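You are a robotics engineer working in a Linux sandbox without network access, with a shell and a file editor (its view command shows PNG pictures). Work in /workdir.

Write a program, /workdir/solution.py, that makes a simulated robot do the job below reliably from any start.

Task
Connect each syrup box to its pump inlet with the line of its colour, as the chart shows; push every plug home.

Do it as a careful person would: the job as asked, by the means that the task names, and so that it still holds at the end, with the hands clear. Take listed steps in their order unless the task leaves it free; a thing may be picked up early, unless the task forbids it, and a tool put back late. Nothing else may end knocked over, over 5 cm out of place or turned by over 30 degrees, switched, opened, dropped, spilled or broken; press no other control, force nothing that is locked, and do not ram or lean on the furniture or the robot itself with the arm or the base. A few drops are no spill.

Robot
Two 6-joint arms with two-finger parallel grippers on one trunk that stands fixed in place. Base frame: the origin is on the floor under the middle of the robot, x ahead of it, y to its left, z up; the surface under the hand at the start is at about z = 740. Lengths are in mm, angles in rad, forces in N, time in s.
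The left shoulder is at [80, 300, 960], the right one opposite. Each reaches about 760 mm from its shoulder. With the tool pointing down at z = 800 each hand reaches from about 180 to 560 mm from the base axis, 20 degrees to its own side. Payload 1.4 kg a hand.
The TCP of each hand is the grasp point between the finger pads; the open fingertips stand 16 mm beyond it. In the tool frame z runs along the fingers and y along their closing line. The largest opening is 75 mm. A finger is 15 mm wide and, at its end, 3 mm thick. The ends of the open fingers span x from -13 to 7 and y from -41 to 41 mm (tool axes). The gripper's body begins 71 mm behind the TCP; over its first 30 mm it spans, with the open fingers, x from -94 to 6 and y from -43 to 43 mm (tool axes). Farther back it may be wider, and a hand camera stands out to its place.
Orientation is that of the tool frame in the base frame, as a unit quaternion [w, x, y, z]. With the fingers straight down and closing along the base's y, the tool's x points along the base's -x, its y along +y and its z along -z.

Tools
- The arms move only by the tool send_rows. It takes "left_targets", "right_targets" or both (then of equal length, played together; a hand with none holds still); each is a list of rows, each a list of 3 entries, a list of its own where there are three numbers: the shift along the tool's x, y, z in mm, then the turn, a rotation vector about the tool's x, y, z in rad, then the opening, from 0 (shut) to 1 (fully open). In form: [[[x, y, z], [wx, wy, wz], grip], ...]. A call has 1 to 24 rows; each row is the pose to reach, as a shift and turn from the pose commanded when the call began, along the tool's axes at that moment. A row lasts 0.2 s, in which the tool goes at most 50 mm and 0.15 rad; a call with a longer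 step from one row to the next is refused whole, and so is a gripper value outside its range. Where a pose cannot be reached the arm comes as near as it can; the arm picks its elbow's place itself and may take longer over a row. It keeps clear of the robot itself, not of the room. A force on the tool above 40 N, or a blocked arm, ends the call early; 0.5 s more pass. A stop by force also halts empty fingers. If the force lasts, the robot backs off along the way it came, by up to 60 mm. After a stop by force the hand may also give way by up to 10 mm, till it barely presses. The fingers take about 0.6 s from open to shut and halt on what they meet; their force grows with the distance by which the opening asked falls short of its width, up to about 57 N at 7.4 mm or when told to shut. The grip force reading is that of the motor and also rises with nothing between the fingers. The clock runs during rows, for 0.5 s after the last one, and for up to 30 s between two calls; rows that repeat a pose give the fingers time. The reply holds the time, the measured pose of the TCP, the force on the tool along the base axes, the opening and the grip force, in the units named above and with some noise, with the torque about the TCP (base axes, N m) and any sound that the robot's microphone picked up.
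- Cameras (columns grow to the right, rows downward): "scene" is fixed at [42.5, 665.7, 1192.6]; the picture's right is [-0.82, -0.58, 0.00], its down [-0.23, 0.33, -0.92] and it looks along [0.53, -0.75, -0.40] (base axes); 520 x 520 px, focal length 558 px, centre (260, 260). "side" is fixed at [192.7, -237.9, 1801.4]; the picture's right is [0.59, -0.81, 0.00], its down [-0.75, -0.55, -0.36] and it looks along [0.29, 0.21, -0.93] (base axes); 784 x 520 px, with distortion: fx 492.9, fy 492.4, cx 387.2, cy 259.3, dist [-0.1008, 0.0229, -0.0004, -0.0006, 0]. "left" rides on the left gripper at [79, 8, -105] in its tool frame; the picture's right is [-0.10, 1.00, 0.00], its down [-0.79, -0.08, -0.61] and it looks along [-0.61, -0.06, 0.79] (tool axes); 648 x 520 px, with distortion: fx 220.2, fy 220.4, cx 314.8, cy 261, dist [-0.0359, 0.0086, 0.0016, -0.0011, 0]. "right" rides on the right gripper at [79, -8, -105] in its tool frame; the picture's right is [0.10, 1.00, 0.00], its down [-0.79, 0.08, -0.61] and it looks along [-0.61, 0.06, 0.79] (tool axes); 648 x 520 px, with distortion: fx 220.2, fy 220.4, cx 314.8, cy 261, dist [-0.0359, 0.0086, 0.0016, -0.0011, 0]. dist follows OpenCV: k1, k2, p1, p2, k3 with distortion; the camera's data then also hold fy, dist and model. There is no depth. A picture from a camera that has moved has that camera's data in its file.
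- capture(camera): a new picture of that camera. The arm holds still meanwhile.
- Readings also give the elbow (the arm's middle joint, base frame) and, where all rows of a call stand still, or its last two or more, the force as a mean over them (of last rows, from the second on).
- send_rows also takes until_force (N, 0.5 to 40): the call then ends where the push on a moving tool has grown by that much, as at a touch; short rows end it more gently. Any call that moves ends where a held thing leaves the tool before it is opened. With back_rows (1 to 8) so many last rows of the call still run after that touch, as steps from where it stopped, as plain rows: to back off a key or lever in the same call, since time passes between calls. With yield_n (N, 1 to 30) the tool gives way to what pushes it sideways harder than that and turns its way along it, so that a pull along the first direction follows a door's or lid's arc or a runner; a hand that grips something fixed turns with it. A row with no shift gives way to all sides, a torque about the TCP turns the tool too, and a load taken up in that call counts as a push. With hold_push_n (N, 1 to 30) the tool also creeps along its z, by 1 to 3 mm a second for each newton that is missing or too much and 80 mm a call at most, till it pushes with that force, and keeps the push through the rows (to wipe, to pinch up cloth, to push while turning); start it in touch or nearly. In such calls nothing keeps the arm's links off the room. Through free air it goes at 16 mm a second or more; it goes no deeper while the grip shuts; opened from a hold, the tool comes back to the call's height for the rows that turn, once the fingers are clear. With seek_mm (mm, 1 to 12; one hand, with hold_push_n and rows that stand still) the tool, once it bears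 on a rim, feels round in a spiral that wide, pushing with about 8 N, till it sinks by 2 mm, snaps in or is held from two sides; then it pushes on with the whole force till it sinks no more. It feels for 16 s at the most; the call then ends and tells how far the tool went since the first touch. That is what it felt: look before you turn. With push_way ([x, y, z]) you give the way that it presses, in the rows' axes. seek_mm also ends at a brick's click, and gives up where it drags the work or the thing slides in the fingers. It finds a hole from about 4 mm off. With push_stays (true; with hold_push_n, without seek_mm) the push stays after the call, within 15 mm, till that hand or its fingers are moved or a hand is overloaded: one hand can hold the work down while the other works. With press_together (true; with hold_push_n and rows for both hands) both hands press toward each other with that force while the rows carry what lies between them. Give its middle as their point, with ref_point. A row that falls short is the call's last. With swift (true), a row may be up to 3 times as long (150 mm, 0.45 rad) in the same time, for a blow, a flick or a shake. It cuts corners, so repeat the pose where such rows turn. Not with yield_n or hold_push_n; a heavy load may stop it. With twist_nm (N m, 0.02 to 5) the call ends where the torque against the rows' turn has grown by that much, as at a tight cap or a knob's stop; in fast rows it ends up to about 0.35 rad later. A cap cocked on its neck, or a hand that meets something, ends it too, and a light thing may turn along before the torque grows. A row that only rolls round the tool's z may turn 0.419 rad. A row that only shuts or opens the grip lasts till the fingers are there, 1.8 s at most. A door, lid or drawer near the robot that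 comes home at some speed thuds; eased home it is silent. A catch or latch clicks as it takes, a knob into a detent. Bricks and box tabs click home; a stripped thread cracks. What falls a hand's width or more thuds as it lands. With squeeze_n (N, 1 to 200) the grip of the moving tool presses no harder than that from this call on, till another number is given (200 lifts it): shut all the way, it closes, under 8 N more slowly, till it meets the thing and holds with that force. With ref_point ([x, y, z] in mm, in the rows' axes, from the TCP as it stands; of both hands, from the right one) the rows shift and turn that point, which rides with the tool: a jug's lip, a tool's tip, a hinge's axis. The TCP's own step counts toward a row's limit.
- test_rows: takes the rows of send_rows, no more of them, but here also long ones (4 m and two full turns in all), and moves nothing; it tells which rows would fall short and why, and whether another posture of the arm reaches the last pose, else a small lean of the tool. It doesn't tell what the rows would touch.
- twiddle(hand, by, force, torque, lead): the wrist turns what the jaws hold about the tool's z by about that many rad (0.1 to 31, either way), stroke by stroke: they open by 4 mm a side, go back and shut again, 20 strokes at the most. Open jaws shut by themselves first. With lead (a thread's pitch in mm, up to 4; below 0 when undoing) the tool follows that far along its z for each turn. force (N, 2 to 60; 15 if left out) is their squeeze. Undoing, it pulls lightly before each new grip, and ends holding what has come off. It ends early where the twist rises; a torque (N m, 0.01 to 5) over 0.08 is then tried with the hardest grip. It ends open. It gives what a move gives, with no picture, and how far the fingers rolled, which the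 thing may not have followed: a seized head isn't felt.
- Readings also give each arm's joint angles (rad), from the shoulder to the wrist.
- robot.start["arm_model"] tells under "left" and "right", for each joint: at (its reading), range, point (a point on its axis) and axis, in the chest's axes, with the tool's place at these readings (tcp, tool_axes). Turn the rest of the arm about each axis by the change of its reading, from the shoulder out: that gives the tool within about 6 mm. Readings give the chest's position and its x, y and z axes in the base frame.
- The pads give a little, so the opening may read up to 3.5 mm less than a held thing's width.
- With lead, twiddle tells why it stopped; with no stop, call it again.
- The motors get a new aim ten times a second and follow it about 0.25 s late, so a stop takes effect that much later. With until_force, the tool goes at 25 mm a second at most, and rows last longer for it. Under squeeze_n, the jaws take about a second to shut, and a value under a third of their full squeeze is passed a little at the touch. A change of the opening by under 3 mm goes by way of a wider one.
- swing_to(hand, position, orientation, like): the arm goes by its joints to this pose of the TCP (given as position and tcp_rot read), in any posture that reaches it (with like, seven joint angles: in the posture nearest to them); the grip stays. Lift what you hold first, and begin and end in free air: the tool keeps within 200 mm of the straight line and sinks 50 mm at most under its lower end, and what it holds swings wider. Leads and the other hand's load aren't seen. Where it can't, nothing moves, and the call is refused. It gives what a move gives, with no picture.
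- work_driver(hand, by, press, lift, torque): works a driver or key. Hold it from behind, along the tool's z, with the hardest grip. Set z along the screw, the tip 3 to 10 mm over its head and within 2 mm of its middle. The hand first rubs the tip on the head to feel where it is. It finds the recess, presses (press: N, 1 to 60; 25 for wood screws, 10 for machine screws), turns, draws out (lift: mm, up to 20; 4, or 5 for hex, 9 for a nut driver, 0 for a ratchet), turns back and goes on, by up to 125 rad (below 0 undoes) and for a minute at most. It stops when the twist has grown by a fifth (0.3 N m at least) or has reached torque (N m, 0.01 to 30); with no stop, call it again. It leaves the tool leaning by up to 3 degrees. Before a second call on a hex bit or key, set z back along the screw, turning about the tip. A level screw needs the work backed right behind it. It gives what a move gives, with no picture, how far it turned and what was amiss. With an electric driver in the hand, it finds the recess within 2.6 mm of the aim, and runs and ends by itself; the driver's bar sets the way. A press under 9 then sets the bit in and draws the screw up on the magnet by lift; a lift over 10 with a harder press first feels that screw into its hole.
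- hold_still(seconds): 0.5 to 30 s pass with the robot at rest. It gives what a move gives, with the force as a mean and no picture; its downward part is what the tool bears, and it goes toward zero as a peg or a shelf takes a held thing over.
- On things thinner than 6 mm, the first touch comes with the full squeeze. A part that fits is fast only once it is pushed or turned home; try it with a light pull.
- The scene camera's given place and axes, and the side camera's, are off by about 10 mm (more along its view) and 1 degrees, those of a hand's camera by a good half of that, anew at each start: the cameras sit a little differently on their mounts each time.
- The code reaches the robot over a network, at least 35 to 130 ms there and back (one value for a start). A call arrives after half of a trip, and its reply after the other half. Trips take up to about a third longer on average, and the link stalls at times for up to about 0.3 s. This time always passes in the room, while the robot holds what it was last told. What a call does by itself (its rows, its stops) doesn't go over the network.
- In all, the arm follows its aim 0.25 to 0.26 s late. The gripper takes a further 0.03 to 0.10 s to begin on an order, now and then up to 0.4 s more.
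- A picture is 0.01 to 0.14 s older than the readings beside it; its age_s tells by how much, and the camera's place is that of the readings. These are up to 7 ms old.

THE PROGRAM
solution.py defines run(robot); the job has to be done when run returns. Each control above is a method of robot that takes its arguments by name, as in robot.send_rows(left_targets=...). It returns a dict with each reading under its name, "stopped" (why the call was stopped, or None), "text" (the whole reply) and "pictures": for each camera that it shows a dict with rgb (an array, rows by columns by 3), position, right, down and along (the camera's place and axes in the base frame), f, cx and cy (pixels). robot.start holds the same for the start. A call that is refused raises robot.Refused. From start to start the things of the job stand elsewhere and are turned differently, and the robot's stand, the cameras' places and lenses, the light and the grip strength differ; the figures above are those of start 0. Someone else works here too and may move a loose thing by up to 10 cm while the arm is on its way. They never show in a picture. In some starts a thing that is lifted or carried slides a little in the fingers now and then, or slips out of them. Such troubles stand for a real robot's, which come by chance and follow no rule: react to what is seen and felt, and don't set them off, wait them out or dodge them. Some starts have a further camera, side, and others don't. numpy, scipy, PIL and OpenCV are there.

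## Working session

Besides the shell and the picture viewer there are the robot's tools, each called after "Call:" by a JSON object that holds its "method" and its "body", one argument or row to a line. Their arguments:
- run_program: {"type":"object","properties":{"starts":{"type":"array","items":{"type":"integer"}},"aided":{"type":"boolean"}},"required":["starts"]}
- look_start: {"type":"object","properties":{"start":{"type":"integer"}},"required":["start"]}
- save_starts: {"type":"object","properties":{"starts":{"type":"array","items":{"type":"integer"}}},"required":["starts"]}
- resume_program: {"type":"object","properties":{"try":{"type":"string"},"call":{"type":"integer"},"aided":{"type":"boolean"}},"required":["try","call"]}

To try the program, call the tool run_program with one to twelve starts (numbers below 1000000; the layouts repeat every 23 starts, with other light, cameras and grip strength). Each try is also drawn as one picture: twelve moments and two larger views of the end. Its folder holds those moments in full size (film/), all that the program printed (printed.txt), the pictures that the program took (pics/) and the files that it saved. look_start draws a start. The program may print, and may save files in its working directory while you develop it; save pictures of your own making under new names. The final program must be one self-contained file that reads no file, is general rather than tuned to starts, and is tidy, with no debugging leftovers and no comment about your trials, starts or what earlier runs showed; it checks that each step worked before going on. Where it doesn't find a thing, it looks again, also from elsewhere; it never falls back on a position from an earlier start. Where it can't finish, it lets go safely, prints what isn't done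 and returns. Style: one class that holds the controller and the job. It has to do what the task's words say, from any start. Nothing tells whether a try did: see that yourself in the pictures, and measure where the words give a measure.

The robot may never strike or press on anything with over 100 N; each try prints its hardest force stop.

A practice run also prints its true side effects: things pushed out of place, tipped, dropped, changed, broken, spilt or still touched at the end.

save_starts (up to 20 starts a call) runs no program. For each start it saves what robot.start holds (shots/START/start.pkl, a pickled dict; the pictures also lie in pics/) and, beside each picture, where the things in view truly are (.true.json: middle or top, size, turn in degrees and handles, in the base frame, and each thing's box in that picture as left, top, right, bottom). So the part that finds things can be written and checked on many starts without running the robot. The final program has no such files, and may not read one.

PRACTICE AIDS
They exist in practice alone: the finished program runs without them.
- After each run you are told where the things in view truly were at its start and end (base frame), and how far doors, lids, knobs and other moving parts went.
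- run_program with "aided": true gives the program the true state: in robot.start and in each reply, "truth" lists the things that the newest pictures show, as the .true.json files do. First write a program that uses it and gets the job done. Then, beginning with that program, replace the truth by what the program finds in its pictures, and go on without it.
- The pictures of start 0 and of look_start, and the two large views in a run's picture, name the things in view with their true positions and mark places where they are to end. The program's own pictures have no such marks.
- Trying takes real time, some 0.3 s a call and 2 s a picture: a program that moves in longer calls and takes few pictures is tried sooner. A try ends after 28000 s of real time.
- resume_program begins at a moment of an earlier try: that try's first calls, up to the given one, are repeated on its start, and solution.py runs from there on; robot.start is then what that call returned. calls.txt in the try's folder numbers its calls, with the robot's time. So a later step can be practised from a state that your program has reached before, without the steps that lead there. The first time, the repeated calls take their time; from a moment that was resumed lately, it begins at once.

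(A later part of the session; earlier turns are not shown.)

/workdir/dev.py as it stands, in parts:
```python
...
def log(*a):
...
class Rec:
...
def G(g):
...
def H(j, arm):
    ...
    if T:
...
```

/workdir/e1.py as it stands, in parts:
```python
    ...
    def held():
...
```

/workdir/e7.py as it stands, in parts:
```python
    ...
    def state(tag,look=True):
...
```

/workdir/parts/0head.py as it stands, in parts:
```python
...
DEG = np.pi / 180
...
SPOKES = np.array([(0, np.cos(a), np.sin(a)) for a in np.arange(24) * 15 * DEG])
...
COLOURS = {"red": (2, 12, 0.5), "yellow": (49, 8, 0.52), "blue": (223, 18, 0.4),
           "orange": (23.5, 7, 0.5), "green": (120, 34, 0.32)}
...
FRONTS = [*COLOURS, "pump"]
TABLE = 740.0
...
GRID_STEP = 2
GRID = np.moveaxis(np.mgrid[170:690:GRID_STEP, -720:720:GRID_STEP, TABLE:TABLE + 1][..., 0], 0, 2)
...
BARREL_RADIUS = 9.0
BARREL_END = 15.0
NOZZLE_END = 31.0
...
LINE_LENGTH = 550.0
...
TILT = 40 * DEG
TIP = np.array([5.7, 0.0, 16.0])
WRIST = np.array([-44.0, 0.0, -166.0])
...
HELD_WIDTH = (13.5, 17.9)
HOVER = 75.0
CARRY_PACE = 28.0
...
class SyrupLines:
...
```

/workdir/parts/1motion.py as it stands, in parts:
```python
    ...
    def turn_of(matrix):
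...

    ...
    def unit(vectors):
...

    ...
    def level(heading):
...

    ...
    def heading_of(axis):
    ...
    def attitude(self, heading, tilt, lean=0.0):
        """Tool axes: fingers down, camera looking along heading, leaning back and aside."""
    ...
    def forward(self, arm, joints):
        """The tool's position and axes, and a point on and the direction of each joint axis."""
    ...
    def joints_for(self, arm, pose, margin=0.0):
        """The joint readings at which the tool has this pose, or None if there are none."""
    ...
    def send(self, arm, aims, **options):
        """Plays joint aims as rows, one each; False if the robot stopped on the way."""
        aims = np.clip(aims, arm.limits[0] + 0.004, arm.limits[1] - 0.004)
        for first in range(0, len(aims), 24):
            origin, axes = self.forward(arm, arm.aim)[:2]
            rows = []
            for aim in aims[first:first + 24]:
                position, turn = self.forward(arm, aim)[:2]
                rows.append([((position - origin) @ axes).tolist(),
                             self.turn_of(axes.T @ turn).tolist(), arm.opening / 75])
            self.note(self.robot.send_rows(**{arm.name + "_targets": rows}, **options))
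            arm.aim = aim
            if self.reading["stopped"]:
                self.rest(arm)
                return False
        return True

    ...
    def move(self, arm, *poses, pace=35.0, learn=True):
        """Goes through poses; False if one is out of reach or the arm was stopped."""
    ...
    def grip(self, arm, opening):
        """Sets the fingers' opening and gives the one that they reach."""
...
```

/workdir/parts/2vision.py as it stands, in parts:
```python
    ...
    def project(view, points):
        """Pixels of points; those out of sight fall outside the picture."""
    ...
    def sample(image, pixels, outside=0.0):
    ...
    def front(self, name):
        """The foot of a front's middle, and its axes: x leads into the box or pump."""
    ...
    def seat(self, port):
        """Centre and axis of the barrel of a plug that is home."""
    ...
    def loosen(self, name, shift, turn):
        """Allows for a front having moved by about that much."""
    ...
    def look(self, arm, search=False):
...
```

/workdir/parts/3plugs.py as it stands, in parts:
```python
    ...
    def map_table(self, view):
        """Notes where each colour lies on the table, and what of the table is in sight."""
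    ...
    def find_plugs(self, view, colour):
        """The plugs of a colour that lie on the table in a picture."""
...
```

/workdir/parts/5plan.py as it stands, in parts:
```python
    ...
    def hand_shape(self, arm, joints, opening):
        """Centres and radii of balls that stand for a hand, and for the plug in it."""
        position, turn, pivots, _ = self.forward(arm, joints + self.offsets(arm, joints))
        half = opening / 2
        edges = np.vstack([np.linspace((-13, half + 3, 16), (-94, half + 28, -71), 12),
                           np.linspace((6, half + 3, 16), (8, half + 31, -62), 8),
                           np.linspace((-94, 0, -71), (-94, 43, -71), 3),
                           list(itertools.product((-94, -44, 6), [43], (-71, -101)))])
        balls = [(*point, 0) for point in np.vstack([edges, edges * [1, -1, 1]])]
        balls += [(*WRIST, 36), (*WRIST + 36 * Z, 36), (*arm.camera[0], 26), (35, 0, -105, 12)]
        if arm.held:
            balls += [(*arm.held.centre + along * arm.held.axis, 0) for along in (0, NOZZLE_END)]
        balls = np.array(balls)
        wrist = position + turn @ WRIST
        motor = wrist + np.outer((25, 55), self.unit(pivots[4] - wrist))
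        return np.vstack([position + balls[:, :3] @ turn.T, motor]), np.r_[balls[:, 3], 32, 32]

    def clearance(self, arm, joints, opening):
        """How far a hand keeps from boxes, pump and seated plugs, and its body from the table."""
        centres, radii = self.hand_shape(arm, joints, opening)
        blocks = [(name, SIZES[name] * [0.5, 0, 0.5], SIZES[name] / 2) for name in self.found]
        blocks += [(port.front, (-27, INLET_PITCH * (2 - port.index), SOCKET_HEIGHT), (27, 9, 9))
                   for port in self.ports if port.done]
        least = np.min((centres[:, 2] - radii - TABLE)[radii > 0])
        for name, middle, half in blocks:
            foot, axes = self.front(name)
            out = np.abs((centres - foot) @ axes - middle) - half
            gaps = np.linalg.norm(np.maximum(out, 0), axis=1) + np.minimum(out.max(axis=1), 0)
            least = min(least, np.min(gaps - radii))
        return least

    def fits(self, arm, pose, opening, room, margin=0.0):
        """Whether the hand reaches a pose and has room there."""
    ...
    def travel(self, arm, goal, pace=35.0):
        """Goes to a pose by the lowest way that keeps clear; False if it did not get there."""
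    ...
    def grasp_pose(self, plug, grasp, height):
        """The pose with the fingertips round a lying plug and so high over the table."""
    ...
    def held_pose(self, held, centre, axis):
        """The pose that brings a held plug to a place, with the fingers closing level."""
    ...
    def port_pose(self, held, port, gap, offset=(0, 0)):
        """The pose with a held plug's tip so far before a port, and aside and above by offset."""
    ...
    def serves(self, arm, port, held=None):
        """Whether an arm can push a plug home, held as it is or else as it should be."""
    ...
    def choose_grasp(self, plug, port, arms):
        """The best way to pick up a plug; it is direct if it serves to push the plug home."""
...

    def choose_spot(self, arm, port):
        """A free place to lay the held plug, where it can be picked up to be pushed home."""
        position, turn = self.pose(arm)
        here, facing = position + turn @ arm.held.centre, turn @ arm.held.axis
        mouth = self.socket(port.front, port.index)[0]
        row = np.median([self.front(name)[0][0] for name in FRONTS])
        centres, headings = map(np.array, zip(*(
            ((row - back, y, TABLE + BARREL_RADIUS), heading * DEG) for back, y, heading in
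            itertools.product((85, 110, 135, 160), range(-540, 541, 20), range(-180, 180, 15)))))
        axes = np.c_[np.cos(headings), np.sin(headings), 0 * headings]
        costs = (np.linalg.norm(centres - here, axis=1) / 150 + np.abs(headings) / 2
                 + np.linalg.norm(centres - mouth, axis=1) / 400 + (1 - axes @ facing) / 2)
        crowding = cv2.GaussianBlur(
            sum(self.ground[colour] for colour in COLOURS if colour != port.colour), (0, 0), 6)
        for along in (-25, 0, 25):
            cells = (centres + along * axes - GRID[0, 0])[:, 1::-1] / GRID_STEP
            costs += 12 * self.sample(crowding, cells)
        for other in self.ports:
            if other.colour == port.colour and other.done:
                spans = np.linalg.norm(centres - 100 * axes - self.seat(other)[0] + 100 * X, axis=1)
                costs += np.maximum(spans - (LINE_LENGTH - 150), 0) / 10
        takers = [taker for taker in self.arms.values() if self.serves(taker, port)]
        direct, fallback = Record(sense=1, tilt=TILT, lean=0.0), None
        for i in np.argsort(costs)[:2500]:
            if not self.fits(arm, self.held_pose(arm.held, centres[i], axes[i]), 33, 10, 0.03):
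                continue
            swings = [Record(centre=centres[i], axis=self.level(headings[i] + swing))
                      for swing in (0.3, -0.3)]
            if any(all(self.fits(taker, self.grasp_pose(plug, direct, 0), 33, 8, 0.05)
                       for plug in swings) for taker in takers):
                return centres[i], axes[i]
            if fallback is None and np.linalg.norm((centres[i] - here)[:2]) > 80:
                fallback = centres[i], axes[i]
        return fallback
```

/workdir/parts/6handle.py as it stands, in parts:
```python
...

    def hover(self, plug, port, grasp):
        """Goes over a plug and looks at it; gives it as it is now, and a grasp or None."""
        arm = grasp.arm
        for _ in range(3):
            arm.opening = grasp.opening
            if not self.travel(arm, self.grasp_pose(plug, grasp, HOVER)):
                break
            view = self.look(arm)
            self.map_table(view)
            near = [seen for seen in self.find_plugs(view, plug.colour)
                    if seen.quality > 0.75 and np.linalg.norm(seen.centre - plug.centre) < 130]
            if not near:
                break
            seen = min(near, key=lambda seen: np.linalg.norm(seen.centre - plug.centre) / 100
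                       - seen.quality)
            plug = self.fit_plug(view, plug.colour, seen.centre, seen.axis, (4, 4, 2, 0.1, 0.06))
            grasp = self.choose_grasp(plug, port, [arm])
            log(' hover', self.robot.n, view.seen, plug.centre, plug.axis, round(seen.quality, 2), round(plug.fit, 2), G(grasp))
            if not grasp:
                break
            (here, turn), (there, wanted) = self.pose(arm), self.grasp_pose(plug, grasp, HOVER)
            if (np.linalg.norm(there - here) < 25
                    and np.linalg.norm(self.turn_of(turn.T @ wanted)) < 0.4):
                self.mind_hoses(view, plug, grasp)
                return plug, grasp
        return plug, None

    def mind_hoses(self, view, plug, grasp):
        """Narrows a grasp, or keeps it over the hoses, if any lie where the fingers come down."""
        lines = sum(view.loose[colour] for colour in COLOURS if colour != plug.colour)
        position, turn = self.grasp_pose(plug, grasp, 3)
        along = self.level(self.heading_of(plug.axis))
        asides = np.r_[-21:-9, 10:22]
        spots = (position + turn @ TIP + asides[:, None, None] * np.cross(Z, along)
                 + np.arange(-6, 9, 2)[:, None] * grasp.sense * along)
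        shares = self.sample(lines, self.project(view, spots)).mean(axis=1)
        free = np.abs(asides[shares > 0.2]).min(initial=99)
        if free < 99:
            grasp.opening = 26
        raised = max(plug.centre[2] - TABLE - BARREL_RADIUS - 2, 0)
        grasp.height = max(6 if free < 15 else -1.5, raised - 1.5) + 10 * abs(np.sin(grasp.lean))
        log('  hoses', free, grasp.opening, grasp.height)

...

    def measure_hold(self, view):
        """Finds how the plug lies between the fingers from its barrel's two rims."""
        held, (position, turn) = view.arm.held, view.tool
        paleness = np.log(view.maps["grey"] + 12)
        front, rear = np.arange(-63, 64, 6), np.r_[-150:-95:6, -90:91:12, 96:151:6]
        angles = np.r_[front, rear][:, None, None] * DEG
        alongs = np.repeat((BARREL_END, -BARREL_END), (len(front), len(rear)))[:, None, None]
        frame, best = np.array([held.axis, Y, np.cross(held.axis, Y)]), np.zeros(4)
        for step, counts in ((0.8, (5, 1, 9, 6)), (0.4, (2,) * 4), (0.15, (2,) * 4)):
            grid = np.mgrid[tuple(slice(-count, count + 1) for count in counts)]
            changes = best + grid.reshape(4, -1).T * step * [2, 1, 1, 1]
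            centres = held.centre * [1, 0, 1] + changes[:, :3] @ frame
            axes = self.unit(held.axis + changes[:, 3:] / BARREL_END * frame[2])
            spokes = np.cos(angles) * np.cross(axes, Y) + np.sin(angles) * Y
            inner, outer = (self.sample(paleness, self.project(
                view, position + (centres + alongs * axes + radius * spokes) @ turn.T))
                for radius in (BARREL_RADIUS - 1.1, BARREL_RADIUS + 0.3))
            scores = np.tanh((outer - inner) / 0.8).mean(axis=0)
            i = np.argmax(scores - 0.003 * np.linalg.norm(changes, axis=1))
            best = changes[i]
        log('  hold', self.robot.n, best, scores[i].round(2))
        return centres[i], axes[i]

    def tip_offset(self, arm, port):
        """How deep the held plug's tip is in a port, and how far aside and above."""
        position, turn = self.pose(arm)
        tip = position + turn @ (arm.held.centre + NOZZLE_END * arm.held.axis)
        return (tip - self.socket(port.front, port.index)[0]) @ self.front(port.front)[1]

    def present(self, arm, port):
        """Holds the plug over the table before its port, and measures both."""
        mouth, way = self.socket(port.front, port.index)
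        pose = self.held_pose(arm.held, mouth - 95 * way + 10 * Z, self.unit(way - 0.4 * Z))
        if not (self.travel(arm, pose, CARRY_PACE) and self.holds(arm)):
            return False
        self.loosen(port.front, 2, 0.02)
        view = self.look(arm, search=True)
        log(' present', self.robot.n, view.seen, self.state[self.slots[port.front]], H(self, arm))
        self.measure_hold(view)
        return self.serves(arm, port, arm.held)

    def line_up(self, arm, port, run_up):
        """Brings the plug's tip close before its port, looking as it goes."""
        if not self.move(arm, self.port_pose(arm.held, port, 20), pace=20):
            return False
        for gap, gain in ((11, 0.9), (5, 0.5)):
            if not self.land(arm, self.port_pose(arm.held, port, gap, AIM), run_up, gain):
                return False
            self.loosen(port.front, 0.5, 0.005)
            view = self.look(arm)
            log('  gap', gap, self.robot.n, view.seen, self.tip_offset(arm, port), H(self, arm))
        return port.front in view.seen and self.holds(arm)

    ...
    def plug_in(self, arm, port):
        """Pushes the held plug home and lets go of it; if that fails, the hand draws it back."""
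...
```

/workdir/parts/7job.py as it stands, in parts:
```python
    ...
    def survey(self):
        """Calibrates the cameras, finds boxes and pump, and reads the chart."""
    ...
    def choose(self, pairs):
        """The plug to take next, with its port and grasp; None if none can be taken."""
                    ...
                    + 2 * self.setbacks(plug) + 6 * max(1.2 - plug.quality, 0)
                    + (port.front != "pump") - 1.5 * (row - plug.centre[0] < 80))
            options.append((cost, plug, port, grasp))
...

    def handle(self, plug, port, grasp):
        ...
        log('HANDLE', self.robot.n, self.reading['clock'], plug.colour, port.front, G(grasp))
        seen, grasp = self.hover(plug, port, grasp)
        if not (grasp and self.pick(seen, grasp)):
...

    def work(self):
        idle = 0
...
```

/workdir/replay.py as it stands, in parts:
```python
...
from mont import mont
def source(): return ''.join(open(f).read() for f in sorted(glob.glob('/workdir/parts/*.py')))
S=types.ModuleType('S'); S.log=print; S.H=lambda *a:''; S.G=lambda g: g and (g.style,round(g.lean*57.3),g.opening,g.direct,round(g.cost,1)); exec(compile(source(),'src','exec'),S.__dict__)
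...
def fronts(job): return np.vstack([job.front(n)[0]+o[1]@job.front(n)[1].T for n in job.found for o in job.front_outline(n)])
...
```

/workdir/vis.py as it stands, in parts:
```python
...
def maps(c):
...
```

View /workdir/tmp/a.jpg

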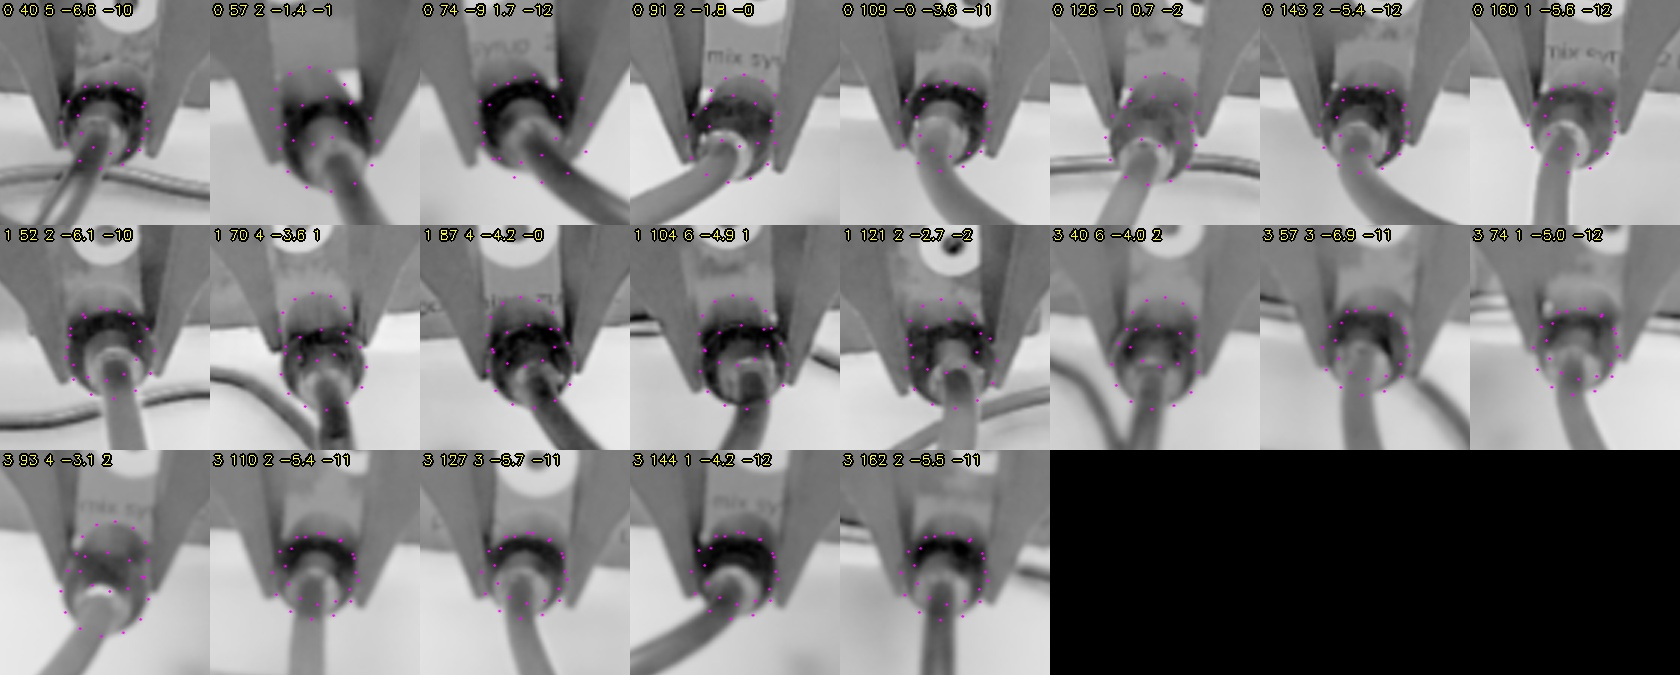

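```bash
cd /workdir && python3 - <<'E'
def sub(p,*pairs):
    p='/workdir/parts/'+p; s=open(p).read()
    for a,b in zip(pairs[::2],pairs[1::2]):
        if isinstance(a,tuple):
            i=s.index(a[0]); k=s.index(a[1],i) if a[1] else len(s); s=s[:i]+b+s[k:]
        else:
            assert s.count(a)==1,(s.count(a),a); s=s.replace(a,b)
    open(p,'w').write(s)
open('/workdir/ed.py','w').write('''def sub(p,*pairs):
    p='/workdir/parts/'+p; s=open(p).read()
    for a,b in zip(pairs[::2],pairs[1::2]):
        if isinstance(a,tuple):
            i=s.index(a[0]); k=s.index(a[1],i) if a[1] else len(s); s=s[:i]+b+s[k:]
        else:
            assert s.count(a)==1,(s.count(a),a); s=s.replace(a,b)
    open(p,'w').write(s)
''')
sub('1motion.py','''            if self.reading["stopped"]:''','''            if self.reading["stopped"] or "out of reach" in self.reading["text"]:''')
sub('5plan.py',
'''for along in (0, NOZZLE_END)]''','''for along in (-25, 12)]''',
('        wrist = position + turn @ WRIST','    def clearance'),'''        wrist = position + turn @ WRIST
        shaft = self.unit(pivots[4] - wrist)
        lid = 85 * shaft + 30 * SPOKES[::3, 1:] @ [turn[:, 2], np.cross(shaft, turn[:, 2])]
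        return (np.vstack([position + balls[:, :3] @ turn.T, wrist + 55 * shaft, wrist + lid]),
                np.r_[balls[:, 3], 34, [5] * len(lid)])

''',
('    def choose_spot',''),'''    def choose_spot(self, arm, port):
        """A free place to lay the held plug, where it can be taken so as to be pushed home."""
        position, turn = self.pose(arm)
        here, facing = position + turn @ arm.held.centre, turn @ arm.held.axis
        places = np.mgrid[50:171:20, -540:541:20, -180:180:15].reshape(3, -1)
        centres = np.c_[self.row() - places[0], places[1], 0 * places[0] + TABLE + BARREL_RADIUS]
        axes = np.array([self.level(heading * DEG) for heading in places[2]])
        # The springy hose should trail straight behind the plug.
        trails = (centres - here + 150 * facing) * [1, 1, 0]
        costs = (np.linalg.norm((centres - here)[:, :2], axis=1) / 150
                 + np.linalg.norm(centres - self.seat(port)[0], axis=1) / 500
                 + np.maximum(150 - np.sum(trails * axes, axis=1), 0) / 150
                 + 2 * (1 - np.sum(self.unit(trails) * axes, axis=1)))
        crowding = cv2.GaussianBlur(
            sum(self.ground[colour] for colour in COLOURS if colour != port.colour), (0, 0), 5)
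        for along in (-25, 0, 25):
            cells = (centres + along * axes - GRID[0, 0])[:, 1::-1] / GRID_STEP
            costs += 8 * self.sample(crowding, cells)
        for other in self.ports:
            if other.colour == port.colour and other.done:
                spans = np.linalg.norm(centres - 100 * axes - self.seat(other)[0] + 100 * X, axis=1)
                costs += np.maximum(spans - (LINE_LENGTH - 150), 0) / 10
        takers = [taker for taker in self.arms.values() if self.serves(taker, port)]
        if arm in takers and arm.held.sense > 0:
            takers = [arm]
        fallback = None
        for i in np.argsort(costs)[:2500]:
            spot = Record(colour=port.colour, centre=centres[i], axis=axes[i])
            if not self.fits(arm, self.held_pose(arm.held, spot.centre, spot.axis), 30, 8, 0.03):
                continue
            poses = [self.grasp_pose(spot, Record(sense=1, tilt=tilt, lean=0.0), 0)
                     for tilt in (TILT, TILT / 2)]
            if any(all(self.fits(taker, pose, 30, 8, 0.1) for pose in poses) for taker in takers):
                return spot
            if not fallback and np.linalg.norm((spot.centre - here)[:2]) > 80:
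                fallback = spot
        return fallback

    def row(self):
        """The x of the row of fronts."""
        return np.median([self.front(name)[0][0] for name in self.found])

''',
'if arm in takers and','if self.serves(arm, port) and')
sub('6handle.py',
('    def hover','    def mind_hoses'),'''    def look_for(self, arm, plug):
        """Looks for a plug close by; gives the picture, and the plug as it lies now or None."""
        view = self.look(arm)
        self.map_table(view)
        near = [(seen.quality - np.linalg.norm(seen.centre - plug.centre) / 100, seen)
                for seen in self.find_plugs(view, plug.colour)
                if seen.quality > 0.75 and np.linalg.norm(seen.centre - plug.centre) < 130]
        log(' look_for', self.robot.n, [(p.centre - plug.centre, round(self.heading_of(p.axis) / DEG), round(p.quality, 2), round(p.fit, 2)) for _, p in near])
        return view, max(near, key=lambda pair: pair[0])[1] if near else None

    def hover(self, plug, port, grasp):
        """Goes over a plug and looks at it; gives it as it lies now, and a grasp or None."""
        arm = grasp.arm
        for _ in range(3):
            arm.opening = grasp.opening
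            if not self.travel(arm, self.grasp_pose(plug, grasp, HOVER)):
                break
            view, plug = self.look_for(arm, plug)
            grasp = plug and self.choose_grasp(plug, port, [arm])
            if not grasp:
                break
            (here, turn), (there, wanted) = self.pose(arm), self.grasp_pose(plug, grasp, HOVER)
            if (np.linalg.norm(there - here) < 25
                    and np.linalg.norm(self.turn_of(turn.T @ wanted)) < 0.4):
                self.mind_hoses(view, plug, grasp)
                return plug, grasp
        return plug, None

''',
('        raised = max(plug','    def measure_hold'),'''        grasp.height = OVER_HOSES if free < 15 else ON_TABLE
        if free < 99: log('  hoses', free)

    def clasp(self, plug, grasp):
        """Lowers the fingers round a plug and shuts them; True if they hold its barrel alone."""
        arm = grasp.arm
        rise = 11 * abs(np.sin(grasp.lean))
        for height in (grasp.height, OVER_HOSES + (grasp.height > 0) * 2):
            if not self.move(arm, self.grasp_pose(plug, grasp, height + rise), pace=8, learn=False):
                break
            width = self.grip(arm, 0)
            log('  clasp', self.robot.n, G(grasp), height, (self.pose(arm)[0] - self.grasp_pose(plug, grasp, height + rise)[0]) @ self.turn(self.heading_of(plug.axis) * Z), 'width', width)
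            if HELD_WIDTH[0] < width < HELD_WIDTH[1]:
                position, turn = self.pose(arm)
                if height == ON_TABLE:
                    position[2] = TABLE + rise - (turn @ TIP)[2]
                arm.held = Record(colour=plug.colour, sense=grasp.sense,
                                  centre=(plug.centre - position) @ turn * [1, 0, 1],
                                  axis=self.unit(plug.axis @ turn * [1, 0, 1]))
                break
            self.grip(arm, grasp.opening)
            if width < HELD_WIDTH[0]:
                break
        self.move(arm, self.grasp_pose(plug, grasp, 50), pace=18)
        return self.holds(arm)

    def pick(self, plug, port, grasp):
        """Picks up a plug; gives the grasp that holds it, or None."""
        plug, grasp = self.hover(plug, port, grasp)
        if not grasp:
            return None
        grasp.arm.opening = grasp.opening
        lowered = self.move(grasp.arm, self.grasp_pose(plug, grasp, 26), pace=20)
        return grasp if lowered and self.clasp(plug, grasp) else None

    def holds(self, arm):
        return bool(arm.held) and self.reading[arm.name + "_opening"] > HELD_WIDTH[0]

    def let_go(self, arm, retreat):
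        """Opens the fingers and draws them back."""
        self.grip(arm, 30)
        arm.held = None
        position, turn = self.pose(arm)
        self.move(arm, (position + retreat, turn), pace=15)

    def set_down(self, arm, port):
        """Sets what the hand holds on the table; gives the spot if it is one fit for its port."""
        spot = self.choose_spot(arm, port) if self.holds(arm) else None
        log(' set_down', self.robot.n, spot and (spot.centre, round(self.heading_of(spot.axis) / DEG)), self.reading[arm.name + '_opening'])
        if spot:
            position, turn = self.held_pose(arm.held, spot.centre, spot.axis)
            if not self.travel(arm, (position + 35 * Z, turn), CARRY_PACE):
                spot = None
        if self.reading[arm.name + "_opening"] < 2:
            return None
        position, turn = self.pose(arm)
        lowest = min((turn @ TIP)[2], (turn @ arm.held.centre)[2] - BARREL_RADIUS)
        for height in (0, 15, 30):
            pose = np.r_[position[:2], TABLE + height - lowest], turn
            if self.fits(arm, pose, 30, 2):
                return spot if self.move(arm, pose, pace=12, learn=False) and not height else None
        return None

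    def regrasp(self, arm, port):
        """Sets the plug down, and takes it anew with fingers that stay round it meanwhile."""
        plug = self.set_down(arm, port)
        if plug and arm.held.sense > 0 and self.serves(arm, port):
            grasp = Record(arm=arm, sense=1, lean=0.0, opening=24, height=ON_TABLE, style='re', direct=True, cost=0,
                           tilt=np.arctan2(arm.held.axis[2], -arm.held.axis[0]))
            self.grip(arm, grasp.opening)
            arm.held = None
            seen = self.tilt_over(plug, grasp, TILT / 2) and self.look_for(arm, plug)[1]
            if seen and abs((seen.centre - plug.centre) @ np.cross(Z, plug.axis)) < 8:
                plug.centre = seen.centre
                if self.tilt_over(plug, grasp, TILT) and self.clasp(plug, grasp):
                    return True
        self.let_go(arm, 45 * Z)
        return False

    def tilt_over(self, plug, grasp, tilt):
        """Gives the hand another tilt about its fingertips."""
        poses = []
        for grasp.tilt in np.linspace(grasp.tilt, tilt, 4)[1:]:
            poses.append(self.grasp_pose(plug, grasp, 2))
        return self.move(grasp.arm, *poses, pace=12, learn=False)

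''',
('    def measure_hold','    def tip_offset'),'''    def measure_hold(self, view):
        """Finds how the plug lies between the fingers from its barrel's two rims."""
        held, (position, turn) = view.arm.held, view.tool
        paleness = np.log(view.maps["grey"] + 12)
        angles = np.arange(-140, 141, 8)[:, None, None] * DEG
        frame, best = np.array([Y, np.cross(held.axis, Y)]), np.zeros(2)
        spokes = np.cos(angles) * frame[1] + np.sin(angles) * Y
        changes = np.mgrid[-1.6:1.7:0.2, -7:7:0.2].reshape(2, -1).T
        centres = held.centre * [1, 0, 1] + changes @ frame
        inner, outer = (self.sample(paleness, self.project(
            view, position + (centres - BARREL_END * held.axis + radius * spokes) @ turn.T))
            for radius in (BARREL_RADIUS - 1.2, BARREL_RADIUS + 0.2))
        scores = np.tanh((outer - inner) / 0.8).mean(axis=0)
        i = scores.argmax()
        log('  hold', self.robot.n, changes[i], scores[i].round(2))
        return centres[i], held.axis

''',
('    def present','    def line_up'),'''    def present(self, arm, port):
        """Holds the plug before its port, and measures both."""
        pose = self.port_pose(arm.held, port, 45, (0, 10))
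        if not (self.travel(arm, pose, CARRY_PACE) and self.holds(arm)):
            return False
        self.loosen(port.front, 2, 0.02)
        view = self.look(arm, search=True)
        log(' present', self.robot.n, port.front in view.seen, self.state[self.slots[port.front]], H(self, arm))
        arm.held.centre, arm.held.axis = self.measure_hold(view)
        return self.serves(arm, port, arm.held)

''',
"view.seen, self.tip_offset(arm, port), H(self, arm))","port.front in view.seen, self.tip_offset(arm, port))")
sub('7job.py',
'''        row = np.median([self.front(name)[0][0] for name in FRONTS])
''','','(row - plug','(self.row() - plug',
('        seen, grasp = self.hover','    def work'),'''        grasp = self.pick(plug, port, grasp)
        if not grasp:
            self.failed.append((plug.centre, style))
            log(' PICK FAILED')
        elif grasp.direct or self.regrasp(arm, port):
            port.done = self.plug_in(arm, port) or self.regrasp(arm, port) and self.plug_in(arm, port)
            port.tries += 1
            log(' DONE' if port.done else ' INSERT FAILED', self.robot.n)
        if arm.held:
            self.set_down(arm, port)
            self.let_go(arm, 45 * Z)

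''')
sub('0head.py','HOVER = 75.0','HOVER, OVER_HOSES, ON_TABLE = 75.0, 5.5, -3.0  # heights aimed at with TIP')
E
cat > e9.py <<'E'
def run(robot):
    global ROUNDS
    ROUNDS=16
    r=Rec(robot); j=r.job=SyrupLines(r)
    try:
        j.survey(); log((j.state[26:].reshape(6,3)*[1,1,57.3]).round().tolist()); j.work()
    except Exception: log(traceback.format_exc())
    log('END',j.reading['clock'],[(p.colour,p.front) for p in j.ports if not p.done])
E
cat e9.py > e10.py; cat >> e10.py <<'E'
    if abs(robot.start['left_position'][1]-302.3)<.2:
        arm=j.arms['left']; out=[]; o,A=j.forward(arm,arm.aim)[:2]
        for x,y,hd,z in itertools.product((270,310,350),(-170,-80,10,100,200,300),(-90,-45,0,45),(760,830)):
            P,R=np.array([x,y,z*1.]),j.attitude(hd*DEG,TILT)
            if j.joints_for(arm,(P,R)) is None: continue
            t=robot.test_rows(left_targets=[[((P-o)@A).tolist(),j.turn_of(A.T@R).tolist(),.4]]); out.append((x,y,hd,z,t['text']))
        pickle.dump(out,open('reach.pkl','wb'))
E
./mk.sh e10.py; python3 t_hold2.py 012_start0 012_start1 012_start3
```

```text
[[ 5.   1.8  1.1  1.6  4.7  2.4  5.5  3.1  4.8 -0.2  1.   5.9  4.9  5.9  6.3  3.8  4.9  3.3  3.1  1.9  3.6]
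 [-3.3 -1.  -1.  -1.6 -2.8 -2.7 -3.7 -2.7 -3.9 -2.  -3.2 -5.3 -4.4 -4.8 -5.1 -2.9 -4.3 -2.4 -2.4 -1.4 -2.9]
 [-1.  -1.3 -2.   0.5  0.7 -0.8 -0.5  0.5  0.7 -5.7 -2.3 -0.6 -0.  -0.6 -0.1 -0.1  0.1 -0.6 -1.1 -1.  -0.6]
 [ 0.4 -0.4 -0.2  0.4  0.4  0.4  0.4  0.4  0.   0.2  0.  -0.2 -0.4  0.4  0.6  0.4  0.2  0.2  0.2  0.2  0.2]]
[ 3.6  -2.9  -0.56  0.2 ] [1.8  1.24 1.35 0.28]
```

Call:
{"method": "run_program", "body": {
  "starts": [0,1,3,4],
  "aided": true
}}

```text
start 0: the program ran to its end; ended at 574 s after 535 calls; force stops 0; side effects: none; picture: runs/013_start0/film.png
truly, at the start (base frame, mm): red line middle [415.0, -178.0, 744.0]; red plug middle [417.0, 124.0, 749.0], turned 179.0 degrees; red plug middle [415.0, -480.0, 749.0], turned 0.0 degrees; yellow line middle [448.0, -157.0, 747.0]; yellow plug middle [480.0, 135.0, 749.0], turned -13.0 degrees; yellow plug middle [472.0, -451.0, 749.0], turned -180.0 degrees; blue line middle [329.0, -71.0, 744.0]; blue plug middle [328.0, 231.0, 749.0], turned 8.0 degrees; blue plug middle [330.0, -373.0, 749.0], turned 3.0 degrees; orange line middle [494.0, -58.0, 744.0]; orange plug middle [497.0, 243.0, 749.0], turned 2.0 degrees; orange plug middle [463.0, -357.0, 749.0], turned -26.0 degrees; green line middle [480.0, -22.0, 745.0]; green plug middle [445.0, 275.0, 749.0], turned -1.0 degrees; green plug middle [512.0, -319.0, 749.0], turned -174.0 degrees; cola syrup box middle [600.0, 290.0, 807.0], turned -90.0 degrees
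truly, at the end (base frame, mm): red line middle [429.0, 58.0, 769.0]; red plug middle [512.0, 289.0, 785.0], turned -88.0 degrees; red plug middle [533.0, -38.0, 785.0], turned 91.0 degrees; yellow line middle [413.0, -27.0, 759.0]; yellow plug middle [533.0, 160.0, 785.0], turned 90.0 degrees; yellow plug middle [533.0, -84.0, 785.0], turned -93.0 degrees; blue line middle [389.0, -94.0, 756.0]; blue plug middle [533.0, 54.0, 785.0], turned -88.0 degrees; blue plug middle [532.0, -235.0, 785.0], turned -93.0 degrees; orange line middle [418.0, -144.0, 760.0]; orange plug middle [533.0, 8.0, 785.0], turned 89.0 degrees; orange plug middle [532.0, -360.0, 785.0], turned 119.0 degrees; green line middle [424.0, -286.0, 760.0]; green plug middle [533.0, -129.0, 785.0], turned 90.0 degrees; green plug middle [532.0, -485.0, 785.0], turned 93.0 degrees; cola syrup box middle [600.0, 290.0, 807.0], turned -90.0 degrees

start 1: the program ran to its end; ended at 1129 s after 818 calls; force stops 0; side effects: syrup line blue a on the floor; syrup line green is still touched; picture: runs/013_start1/film.png
truly, at the start (base frame, mm): red line middle [416.0, 26.0, 744.0]; red plug middle [420.0, 324.0, 749.0], turned 165.0 degrees; red plug middle [383.0, -270.0, 749.0], turned -17.0 degrees; yellow line middle [496.0, 115.0, 744.0]; yellow plug middle [492.0, 418.0, 749.0], turned 1.0 degrees; yellow plug middle [498.0, -186.0, 749.0], turned -180.0 degrees; blue line middle [331.0, 138.0, 744.0]; blue plug middle [324.0, 440.0, 749.0], turned 9.0 degrees; blue plug middle [338.0, -164.0, 749.0], turned 4.0 degrees; orange line middle [433.0, 233.0, 744.0]; orange plug middle [417.0, 535.0, 749.0], turned 3.0 degrees; orange plug middle [446.0, -69.0, 749.0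], turned -178.0 degrees; green line middle [421.0, 135.0, 747.0]; green plug middle [398.0, 429.0, 749.0], turned 170.0 degrees; green plug middle [528.0, -144.0, 749.0], turned 18.0 degrees; ginger syrup box middle [617.0, -295.0, 807.0], turned -91.0 degrees
truly, at the end (base frame, mm): red line middle [416.0, 287.0, 759.0]; red plug middle [532.0, 485.0, 785.0], turned -85.0 degrees; red plug middle [532.0, 162.0, 785.0], turned -118.0 degrees; yellow line middle [472.0, 170.0, 770.0]; yellow plug middle [533.0, 360.0, 785.0], turned 90.0 degrees; yellow plug middle [532.0, 116.0, 785.0], turned -90.0 degrees; blue line middle [171.0, 140.0, 24.0]; blue plug middle [256.0, -76.0, 9.0], turned 9.0 degrees; blue plug middle [178.0, 108.0, 55.0], turned 68.0 degrees; orange line middle [382.0, 29.0, 750.0]; orange plug middle [532.0, 209.0, 785.0], turned -89.0 degrees; orange plug middle [486.0, -170.0, 749.0], turned -100.0 degrees; green line middle [440.0, -35.0, 770.0]; green plug middle [532.0, 71.0, 785.0], turned -86.0 degrees; green plug middle [525.0, -268.0, 785.0], turned -105.0 degrees; mango syrup box middle [620.0, -160.0, 807.0], turned -90.0 degrees

start 3: the program ran to its end; ended at 733 s after 505 calls; force stops 0; side effects: none; picture: runs/013_start3/film.png
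truly, at the start (base frame, mm): red line middle [420.0, -184.0, 744.0]; red plug middle [411.0, 118.0, 749.0], turned -178.0 degrees; red plug middle [432.0, -485.0, 749.0], turned 3.0 degrees; yellow line middle [500.0, -112.0, 744.0]; yellow plug middle [497.0, 190.0, 749.0], turned 1.0 degrees; yellow plug middle [502.0, -414.0, 749.0], turned 180.0 degrees; blue line middle [363.0, -218.0, 744.0]; blue plug middle [356.0, 84.0, 749.0], turned -179.0 degrees; blue plug middle [377.0, -520.0, 749.0], turned 4.0 degrees; orange line middle [450.0, -88.0, 744.0]; orange plug middle [451.0, 214.0, 749.0], turned 0.0 degrees; orange plug middle [447.0, -390.0, 749.0], turned 179.0 degrees; green line middle [414.0, -59.0, 746.0]; green plug middle [397.0, 236.0, 749.0], turned 178.0 degrees; green plug middle [527.0, -329.0, 749.0], turned 29.0 degrees; syrup pump unit middle [620.0, -38.0, 800.0], turned -90.0 degrees
truly, at the end (base frame, mm): red line middle [404.0, -94.0, 762.0]; red plug middle [413.0, 94.0, 749.0], turned -178.0 degrees; red plug middle [532.0, -38.0, 785.0], turned 94.0 degrees; yellow line middle [412.0, -19.0, 767.0]; yellow plug middle [533.0, 159.0, 785.0], turned 87.0 degrees; yellow plug middle [532.0, -84.0, 785.0], turned 98.0 degrees; blue line middle [425.0, -146.0, 768.0]; blue plug middle [532.0, 54.0, 785.0], turned -88.0 degrees; blue plug middle [532.0, -235.0, 785.0], turned -94.0 degrees; orange line middle [409.0, -155.0, 760.0]; orange plug middle [532.0, 8.0, 785.0], turned -89.0 degrees; orange plug middle [533.0, -360.0, 785.0], turned -95.0 degrees; green line middle [405.0, -281.0, 763.0]; green plug middle [532.0, -129.0, 785.0], turned 88.0 degrees; green plug middle [526.0, -489.0, 785.0], turned -120.0 degrees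; lemon syrup box middle [621.0, 160.0, 807.0], turned -90.0 degrees

start 4: the program ran to its end; ended at 683 s after 495 calls; force stops 0; side effects: none; picture: runs/013_start4/film.png
truly, at the start (base frame, mm): red line middle [375.0, -137.0, 744.0]; red plug middle [369.0, 165.0, 749.0], turned -179.0 degrees; red plug middle [383.0, -439.0, 749.0], turned 2.0 degrees; yellow line middle [443.0, -114.0, 744.0]; yellow plug middle [433.0, 189.0, 749.0], turned 2.0 degrees; yellow plug middle [452.0, -415.0, 749.0], turned -179.0 degrees; blue line middle [278.0, -60.0, 744.0]; blue plug middle [286.0, 242.0, 749.0], turned 6.0 degrees; blue plug middle [271.0, -362.0, 749.0], turned 1.0 degrees; orange line middle [404.0, -25.0, 744.0]; orange plug middle [403.0, 278.0, 749.0], turned 1.0 degrees; orange plug middle [403.0, -326.0, 749.0], turned 179.0 degrees; green line middle [346.0, -55.0, 744.0]; green plug middle [348.0, 248.0, 749.0], turned 179.0 degrees; green plug middle [344.0, -356.0, 749.0], turned 0.0 degrees; cola syrup box middle [541.0, 353.0, 807.0], turned -81.0 degrees
truly, at the end (base frame, mm): red line middle [356.0, 121.0, 763.0]; red plug middle [454.0, 340.0, 785.0], turned 98.0 degrees; red plug middle [483.0, 12.0, 785.0], turned 92.0 degrees; yellow line middle [316.0, 4.0, 753.0]; yellow plug middle [461.0, 79.0, 749.0], turned -77.0 degrees; yellow plug middle [483.0, -34.0, 785.0], turned 158.0 degrees; blue line middle [340.0, -54.0, 760.0]; blue plug middle [483.0, 104.0, 785.0], turned -89.0 degrees; blue plug middle [482.0, -185.0, 785.0], turned -100.0 degrees; orange line middle [366.0, -97.0, 757.0]; orange plug middle [483.0, 59.0, 785.0], turned -89.0 degrees; orange plug middle [482.0, -310.0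, 785.0], turned -93.0 degrees; green line middle [350.0, -252.0, 761.0]; green plug middle [483.0, -80.0, 785.0], turned 90.0 degrees; green plug middle [483.0, -435.0, 785.0], turned 96.0 degrees; lemon syrup box middle [542.0, 210.0, 807.0], turned -91.0 degrees
```

```bash
cd /workdir; cat > sm.py <<'E'
import sys,re,glob
def nums(s): return [float(x) for x in re.findall(r'-?\d+\.?\d*(?:e[-+]\d+)?',s)]
def summ(run,full=True):
    out=[];cur=''
    for l in open(run+'/log.txt'):
        t=l.split()
        if not t or t[0]=='?': continue
        if t[0]=='HANDLE':
            out.append(cur); cur='%s %s>%s %s'%(t[1],t[3][:3],'P' if t[4]=='pump' else 'B',re.sub(r"[',()]|eft|ight|lean0 |direct |o33 ",'',' '.join(t[5:])))
        elif t[0]=='look_for': cur+=' L' if 'array' in l else ' L-none(%s)'%t[1]
        elif t[0]=='clasp': cur+=' w%s%s'%(t[-1],'' if ' -3.0 [' in l else '^')
        elif t[0]=='hoses': cur+=' h'+t[1]
        elif t[0]=='present':
            m=re.search(r'tilt (\d+)/([\d.]+)',l); cur+=' |P%s%s'%(t[1],'' if t[2]=='True' else '(unseen)')+(' t%s'%m[1] if m else '')
        elif t[0]=='hold': cur+=' '+re.sub(r'\s+',' ',' '.join(t[2:]))
        elif t[0]=='gap': cur+='' if t[3]=='True' else ' unseen%s'%t[2]
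        elif t[0]=='peck': cur+=' .'; dmax=0
        elif t[0]=='F':
            n=nums(l); cur=re.sub(r'\.[-\d!]*$','.%d%s'%(round(n[1]),'!' if t[-1]=='True' else ''),cur)
        elif t[0]=='set_down': cur+=' SD%s'%t[1]+str([int(x) for x in nums(l)[1:]]).replace(' ','')
        elif 'snap' in l: pass
        elif t[0]=='DONE': cur+=' OK'
        elif 'STOPPED' in l: cur=re.sub(r'( \.[-\d]*)?$',lambda m:' <%s>'%' '.join(t[2:])[:14]+(m[1] or ''),cur,count=1)
        elif '~' in l: cur=re.sub(r'( \.[-\d]*)?$',lambda m:' <%s>'%' '.join(t)[:60]+(m[1] or ''),cur,count=1)
        else: cur+=' '+' '.join(t)[:200]
    out.append(cur); return out
if __name__=='__main__':
  for pat in sys.argv[1:]:
    for run in sorted(glob.glob('runs/'+pat)):
        print('==',run); print('\n'.join(summ(run)))
E
python3 sm.py '013*'
```

```text
== runs/013_start0
 [[522.0, 290.0, 0.0], [542.0, 160.0, -0.0], [542.0, -235.0, 0.0], [542.0, -360.0, 0.0], [542.0, -485.0, 0.0], [542.0, -38.0, -0.0]]
32 yel>P r 1 40 0.0 L w16.3 |P40 t91 [0.4 0.4] 0.49 .21! OK
61 yel>B l 1 40 0.0 L h18 w16.5 |P69 t90 [-0.4 -0.8] 0.41 <stopped in row> .17! OK
91 red>P r 1 40 0.0 L w16.6 |P100 t92 [ 0.4 -0.2] 0.51 .4 .4 .22! OK
128 gre>B r 1 40 lean10 0.3 L w16.5 |P136 t90 [-0.2 -2. ] 0.35 <stopped in row> .14! OK
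157 gre>P r 1 40 0.0 L w16.3 |P165 t90 [ 0. -0.4] 0.59 <stopped in row> .18! OK
187 ora>P l 1 40 lean-10 o26 0.8 L w16.4 |P195 t90 [ 0. -4.2] 0.36 .7 .6 .25! OK
225 red>B l 1 40 0.0 L h19 w16.5 |P233 t90 [ 0.2 -5.2] 0.46 <stopped in row> .10 <stopped in row> .8 <stopped in row> .15! OK
283 blu>B r 1 40 0.0 L w16.6 |P291 t90 [0.2 0. ] 0.68 <stopped in row> .9 <stopped in row> .14! OK
326 blu>P l 1 40 lean20 0.7 L w16.2 SD333[472,60,749,0,16] L INSERT FAILED 340
345 blu>P l 1 40 0.0 L w16.2 |P353 t91 [ 0.2 -0.2] 0.38 <stopped in row> .18! OK
374 ora>B r 1 40 0.0 L w16.5 |P382 t90 [ 0.2 -0.2] 0.52 <stopped in row> .16! OK END 564.7 []
== runs/013_start1
 [[527.0, 487.0, 1.0], [529.0, 362.0, 1.0], [535.0, -33.0, 1.0], [537.0, -158.0, 1.0], [535.0, -292.0, -0.0], [532.0, 165.0, 1.0]]
32 yel>B l 1 40 0.0 L L w7.4 PICK FAILED
46 blu>P l 1 40 0.0 L w16.5 |P54 t91 [ 0.2 -0.8] 0.42 .7 .6 .6 .6 .6 .6 <stopped in row> .15 SD96[359,120,749,-75,16] L INSERT FAILED 103
108 ora>P l 1 40 0.0 L w16.6 |P116 t92 [ 0.2 -0.8] 0.51 <stopped in row> .17! OK
138 gre>P l 1 40 0.0 L w16.3 |P146 t92 [ 0. -0.2] 0.52 <stopped in row> .13 <stopped in row> .17! OK
185 gre>B r 1 40 lean20 o26 1.2 L h14 w16.8^ <#192 ~ heard: thud, thud, thud, thud> |P193 t89 [-0.2 0.2] 0.35 <stopped in row> .16! OK
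214 red>B l 1 40 0.0 L w16.5 |P222 t90 [0.4 0.4] 0.63 .18! OK
242 red>P l 1 40 0.0 L h10 w17.9^ w16.8^ SD252[422,140,749,0,16] L INSERT FAILED 259
264 red>P l 1 40 0.0 L h10 w16.4^ |P272 t103 [0.8 4.8] 0.43 .-6 .-6 .-6 .-5 .-5 .-5 .-4 SD307[422,140,749,-15,16] L INSERT FAILED 314
319 yel>P r 1 25 lean10 relay 3.3 L w16.3 SD325[422,-240,749,-75,16] L w16.4 |P336 t89 [-0.2 -0.2] 0.43 .23! OK
358 red>P l 1 40 0.0 L w16.6 |P366 t93 [ 0.2 -1.6] 0.42 .6 <stopped in row> .4 .7 .6 .7 .7 .7 SD409[442,160,749,-15,16] L-none(414) INSERT FAILED 416
421 ora>B r 1 40 0.0 L-none(423) PICK FAILED
428 yel>B l 1 10 relay 3.3 L w16.7 SD434[442,340,749,90,16] L w16.4 |P445 t87 [0.6 1. ] 0.37 <stopped in row> .20 <stopped in row> .18 <stopped in row> .18 <stopped in row> .18 <stopped in row> .18 <stopped in row> .18 <stopped in row> .18 SD557[462,360,749,0,16] L w16.6 |P568 t88 [-0.2 0.6] 0.3 <stopped in row> .19 <stopped in row> .19 <stopped in row> .19 <stopped in row> .19 <stopped in row> .19 <stopped in row> .19 <stopped in row> .19 INSERT FAILED 680 SD680[462,360,749,0,16]
689 yel>B l 1 40 0.0 L w16.4 |P697 t92 [1.6 3. ] 0.43 .4 .4 .4 <stopped in row> .13 .4 <stopped in row> .18! OK
751 red>P l 1 40 0.0 L h10 w16.2^ |P759 t91 [0.2 0.2] 0.35 <stopped in row> .18! OK
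781 ora>B r 1 40 2.0 L h10 w16.3^ SD788[443,-220,749,-30,16] L w16.4 INSERT FAILED 798 SD798[442,-220,749,-30,16]
807 ora>B r 1 40 2.0 L h21 w16.2 SD814[462,-140,749,0,17] INSERT FAILED 818 END 1129.2 [('blue', 'blue'), ('blue', 'pump'), ('orange', 'orange')]
== runs/013_start3
 [[516.0, 284.0, 5.0], [558.0, 153.0, -1.0], [554.0, -242.0, -1.0], [552.0, -366.0, -1.0], [544.0, -498.0, -8.0], [556.0, -44.0, -1.0]]
32 yel>P r 1 40 lean10 0.3 L w16.3 |P40 t90 [ 0.4 -0.4] 0.43 .21! OK
60 red>P r 1 40 0.0 L w16.6 |P68 t91 [ 0.4 -0.2] 0.54 .4 .4 .23! OK
97 gre>B r 1 40 lean10 0.3 L w16.2 |P105 t90 [-0.2 -0.6] 0.41 <stopped in row> .15! OK
126 blu>P r 1 40 0.0 L w16.4 |P134 t91 [-0.2 0.4] 0.53 .1 .19! OK
159 gre>P r 1 40 0.0 L h16 w16.3 |P167 t90 [ 0. -0.6] 0.46 <stopped in row> .14! OK
188 ora>P r 1 40 lean-10 0.3 L PICK FAILED
196 blu>B r 1 40 0.0 L w16.4 |P204 t91 [ 0.2 -0.2] 0.56 <stopped in row> .15! OK
225 ora>B r 1 40 0.0 L w16.5 |P233 t90 [0. 0.2] 0.58 <stopped in row> .6 <stopped in row> .8 .-1 <stopped in row> .10 <stopped in row> .8 .1 .-2 SD313[480,-360,749,0,16] L INSERT FAILED 320
325 ora>P l 1 40 0.0 PICK FAILED
331 ora>B r 1 40 lean10 0.3 L w16.4 |P339 t92 [0.2 0. ] 0.51 <stopped in row> .6 <stopped in row> .4 <stopped in row> .12! OK
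381 ora>P r 1 40 0.0 L h14 w16.3^ |P389 t90 [ 0. -0.2] 0.33 .20! OK
409 red>B r 1 25 relay 3.5 L w16.6 SD415[419,80,749,60,16]
424 yel>B l 1 25 lean-10 relay 3.3 L w16.5 SD430[440,200,749,75,16]
439 yel>B l 1 10 relay 3.3 L w16.9 SD445[399,220,749,75,16] L <#451 ~ left hand out of reach, approached as far as the arm >
458 yel>B l 1 10 relay 3.3 L w16.5 SD464[399,220,749,75,16] L w16.7 |P475 t90 [0.4 0.8] 0.67 <stopped in row> .13! OK
496 red>B r 1 25 relay 3.5 L L h10 w4.1^ PICK FAILED END 733.2 [('red', 'red')]
== runs/013_start4
 [[466.0, 341.0, 9.0], [466.0, 211.0, -1.0], [495.0, -186.0, 0.0], [495.0, -311.0, 0.0], [496.0, -436.0, 1.0], [495.0, 12.0, 0.0]]
33 yel>P r 1 40 lean10 0.3 L w16.0 |P41 t91 [ 0.6 -1.8] 0.39 .5 .5 .5 .6 .5 .6 .24! OK
87 red>P r 1 40 0.0 L w16.4 |P96 t91 [0.4 0.2] 0.56 .4 .5 .23! OK
126 blu>B r 1 40 0.0 L w16.5 |P134 t90 [0. 0.4] 0.65 <stopped in row> .13! OK
155 blu>P l 1 40 lean10 0.3 L w16.4 |P163 t90 [ 0. -1.6] 0.5 <stopped in row> .18! OK
184 ora>B r 1 40 0.0 L w16.6 |P192 t90 [ 0.2 -0.2] 0.57 <stopped in row> .10 .1 <stopped in row> .15! OK
233 gre>B r 1 40 0.0 L w16.8 |P241 t90 [0.2 0. ] 0.54 .3 .1 <stopped in row> .16! OK
270 gre>P r 1 40 0.0 L h10 w16.2^ |P278 t101 [1.2 5.4] 0.22 .4 .3 <stopped in row> .10 <stopped in row> .13 .2 .21! OK
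344 ora>P l 1 25 relay 3.0 L w16.3 SD350[385,180,749,60,16] L w16.5 |P361 t94 [0.4 0.2] 0.5 .7 <stopped in row> .7 .-3 .-4 .-4 <stopped in row> .10! OK
416 red>B r 1 25 relay 3.5 L w16.3 SD422[385,180,749,60,16]
432 red>B l 1 10 relay 3.3 L w16.6 SD438[385,240,749,75,16] L w16.3 |P449 t88 [ 0. -0.2] 0.6 .4 .3 <stopped in row> .17! OK END 682.8 [('yellow', 'yellow')]
```

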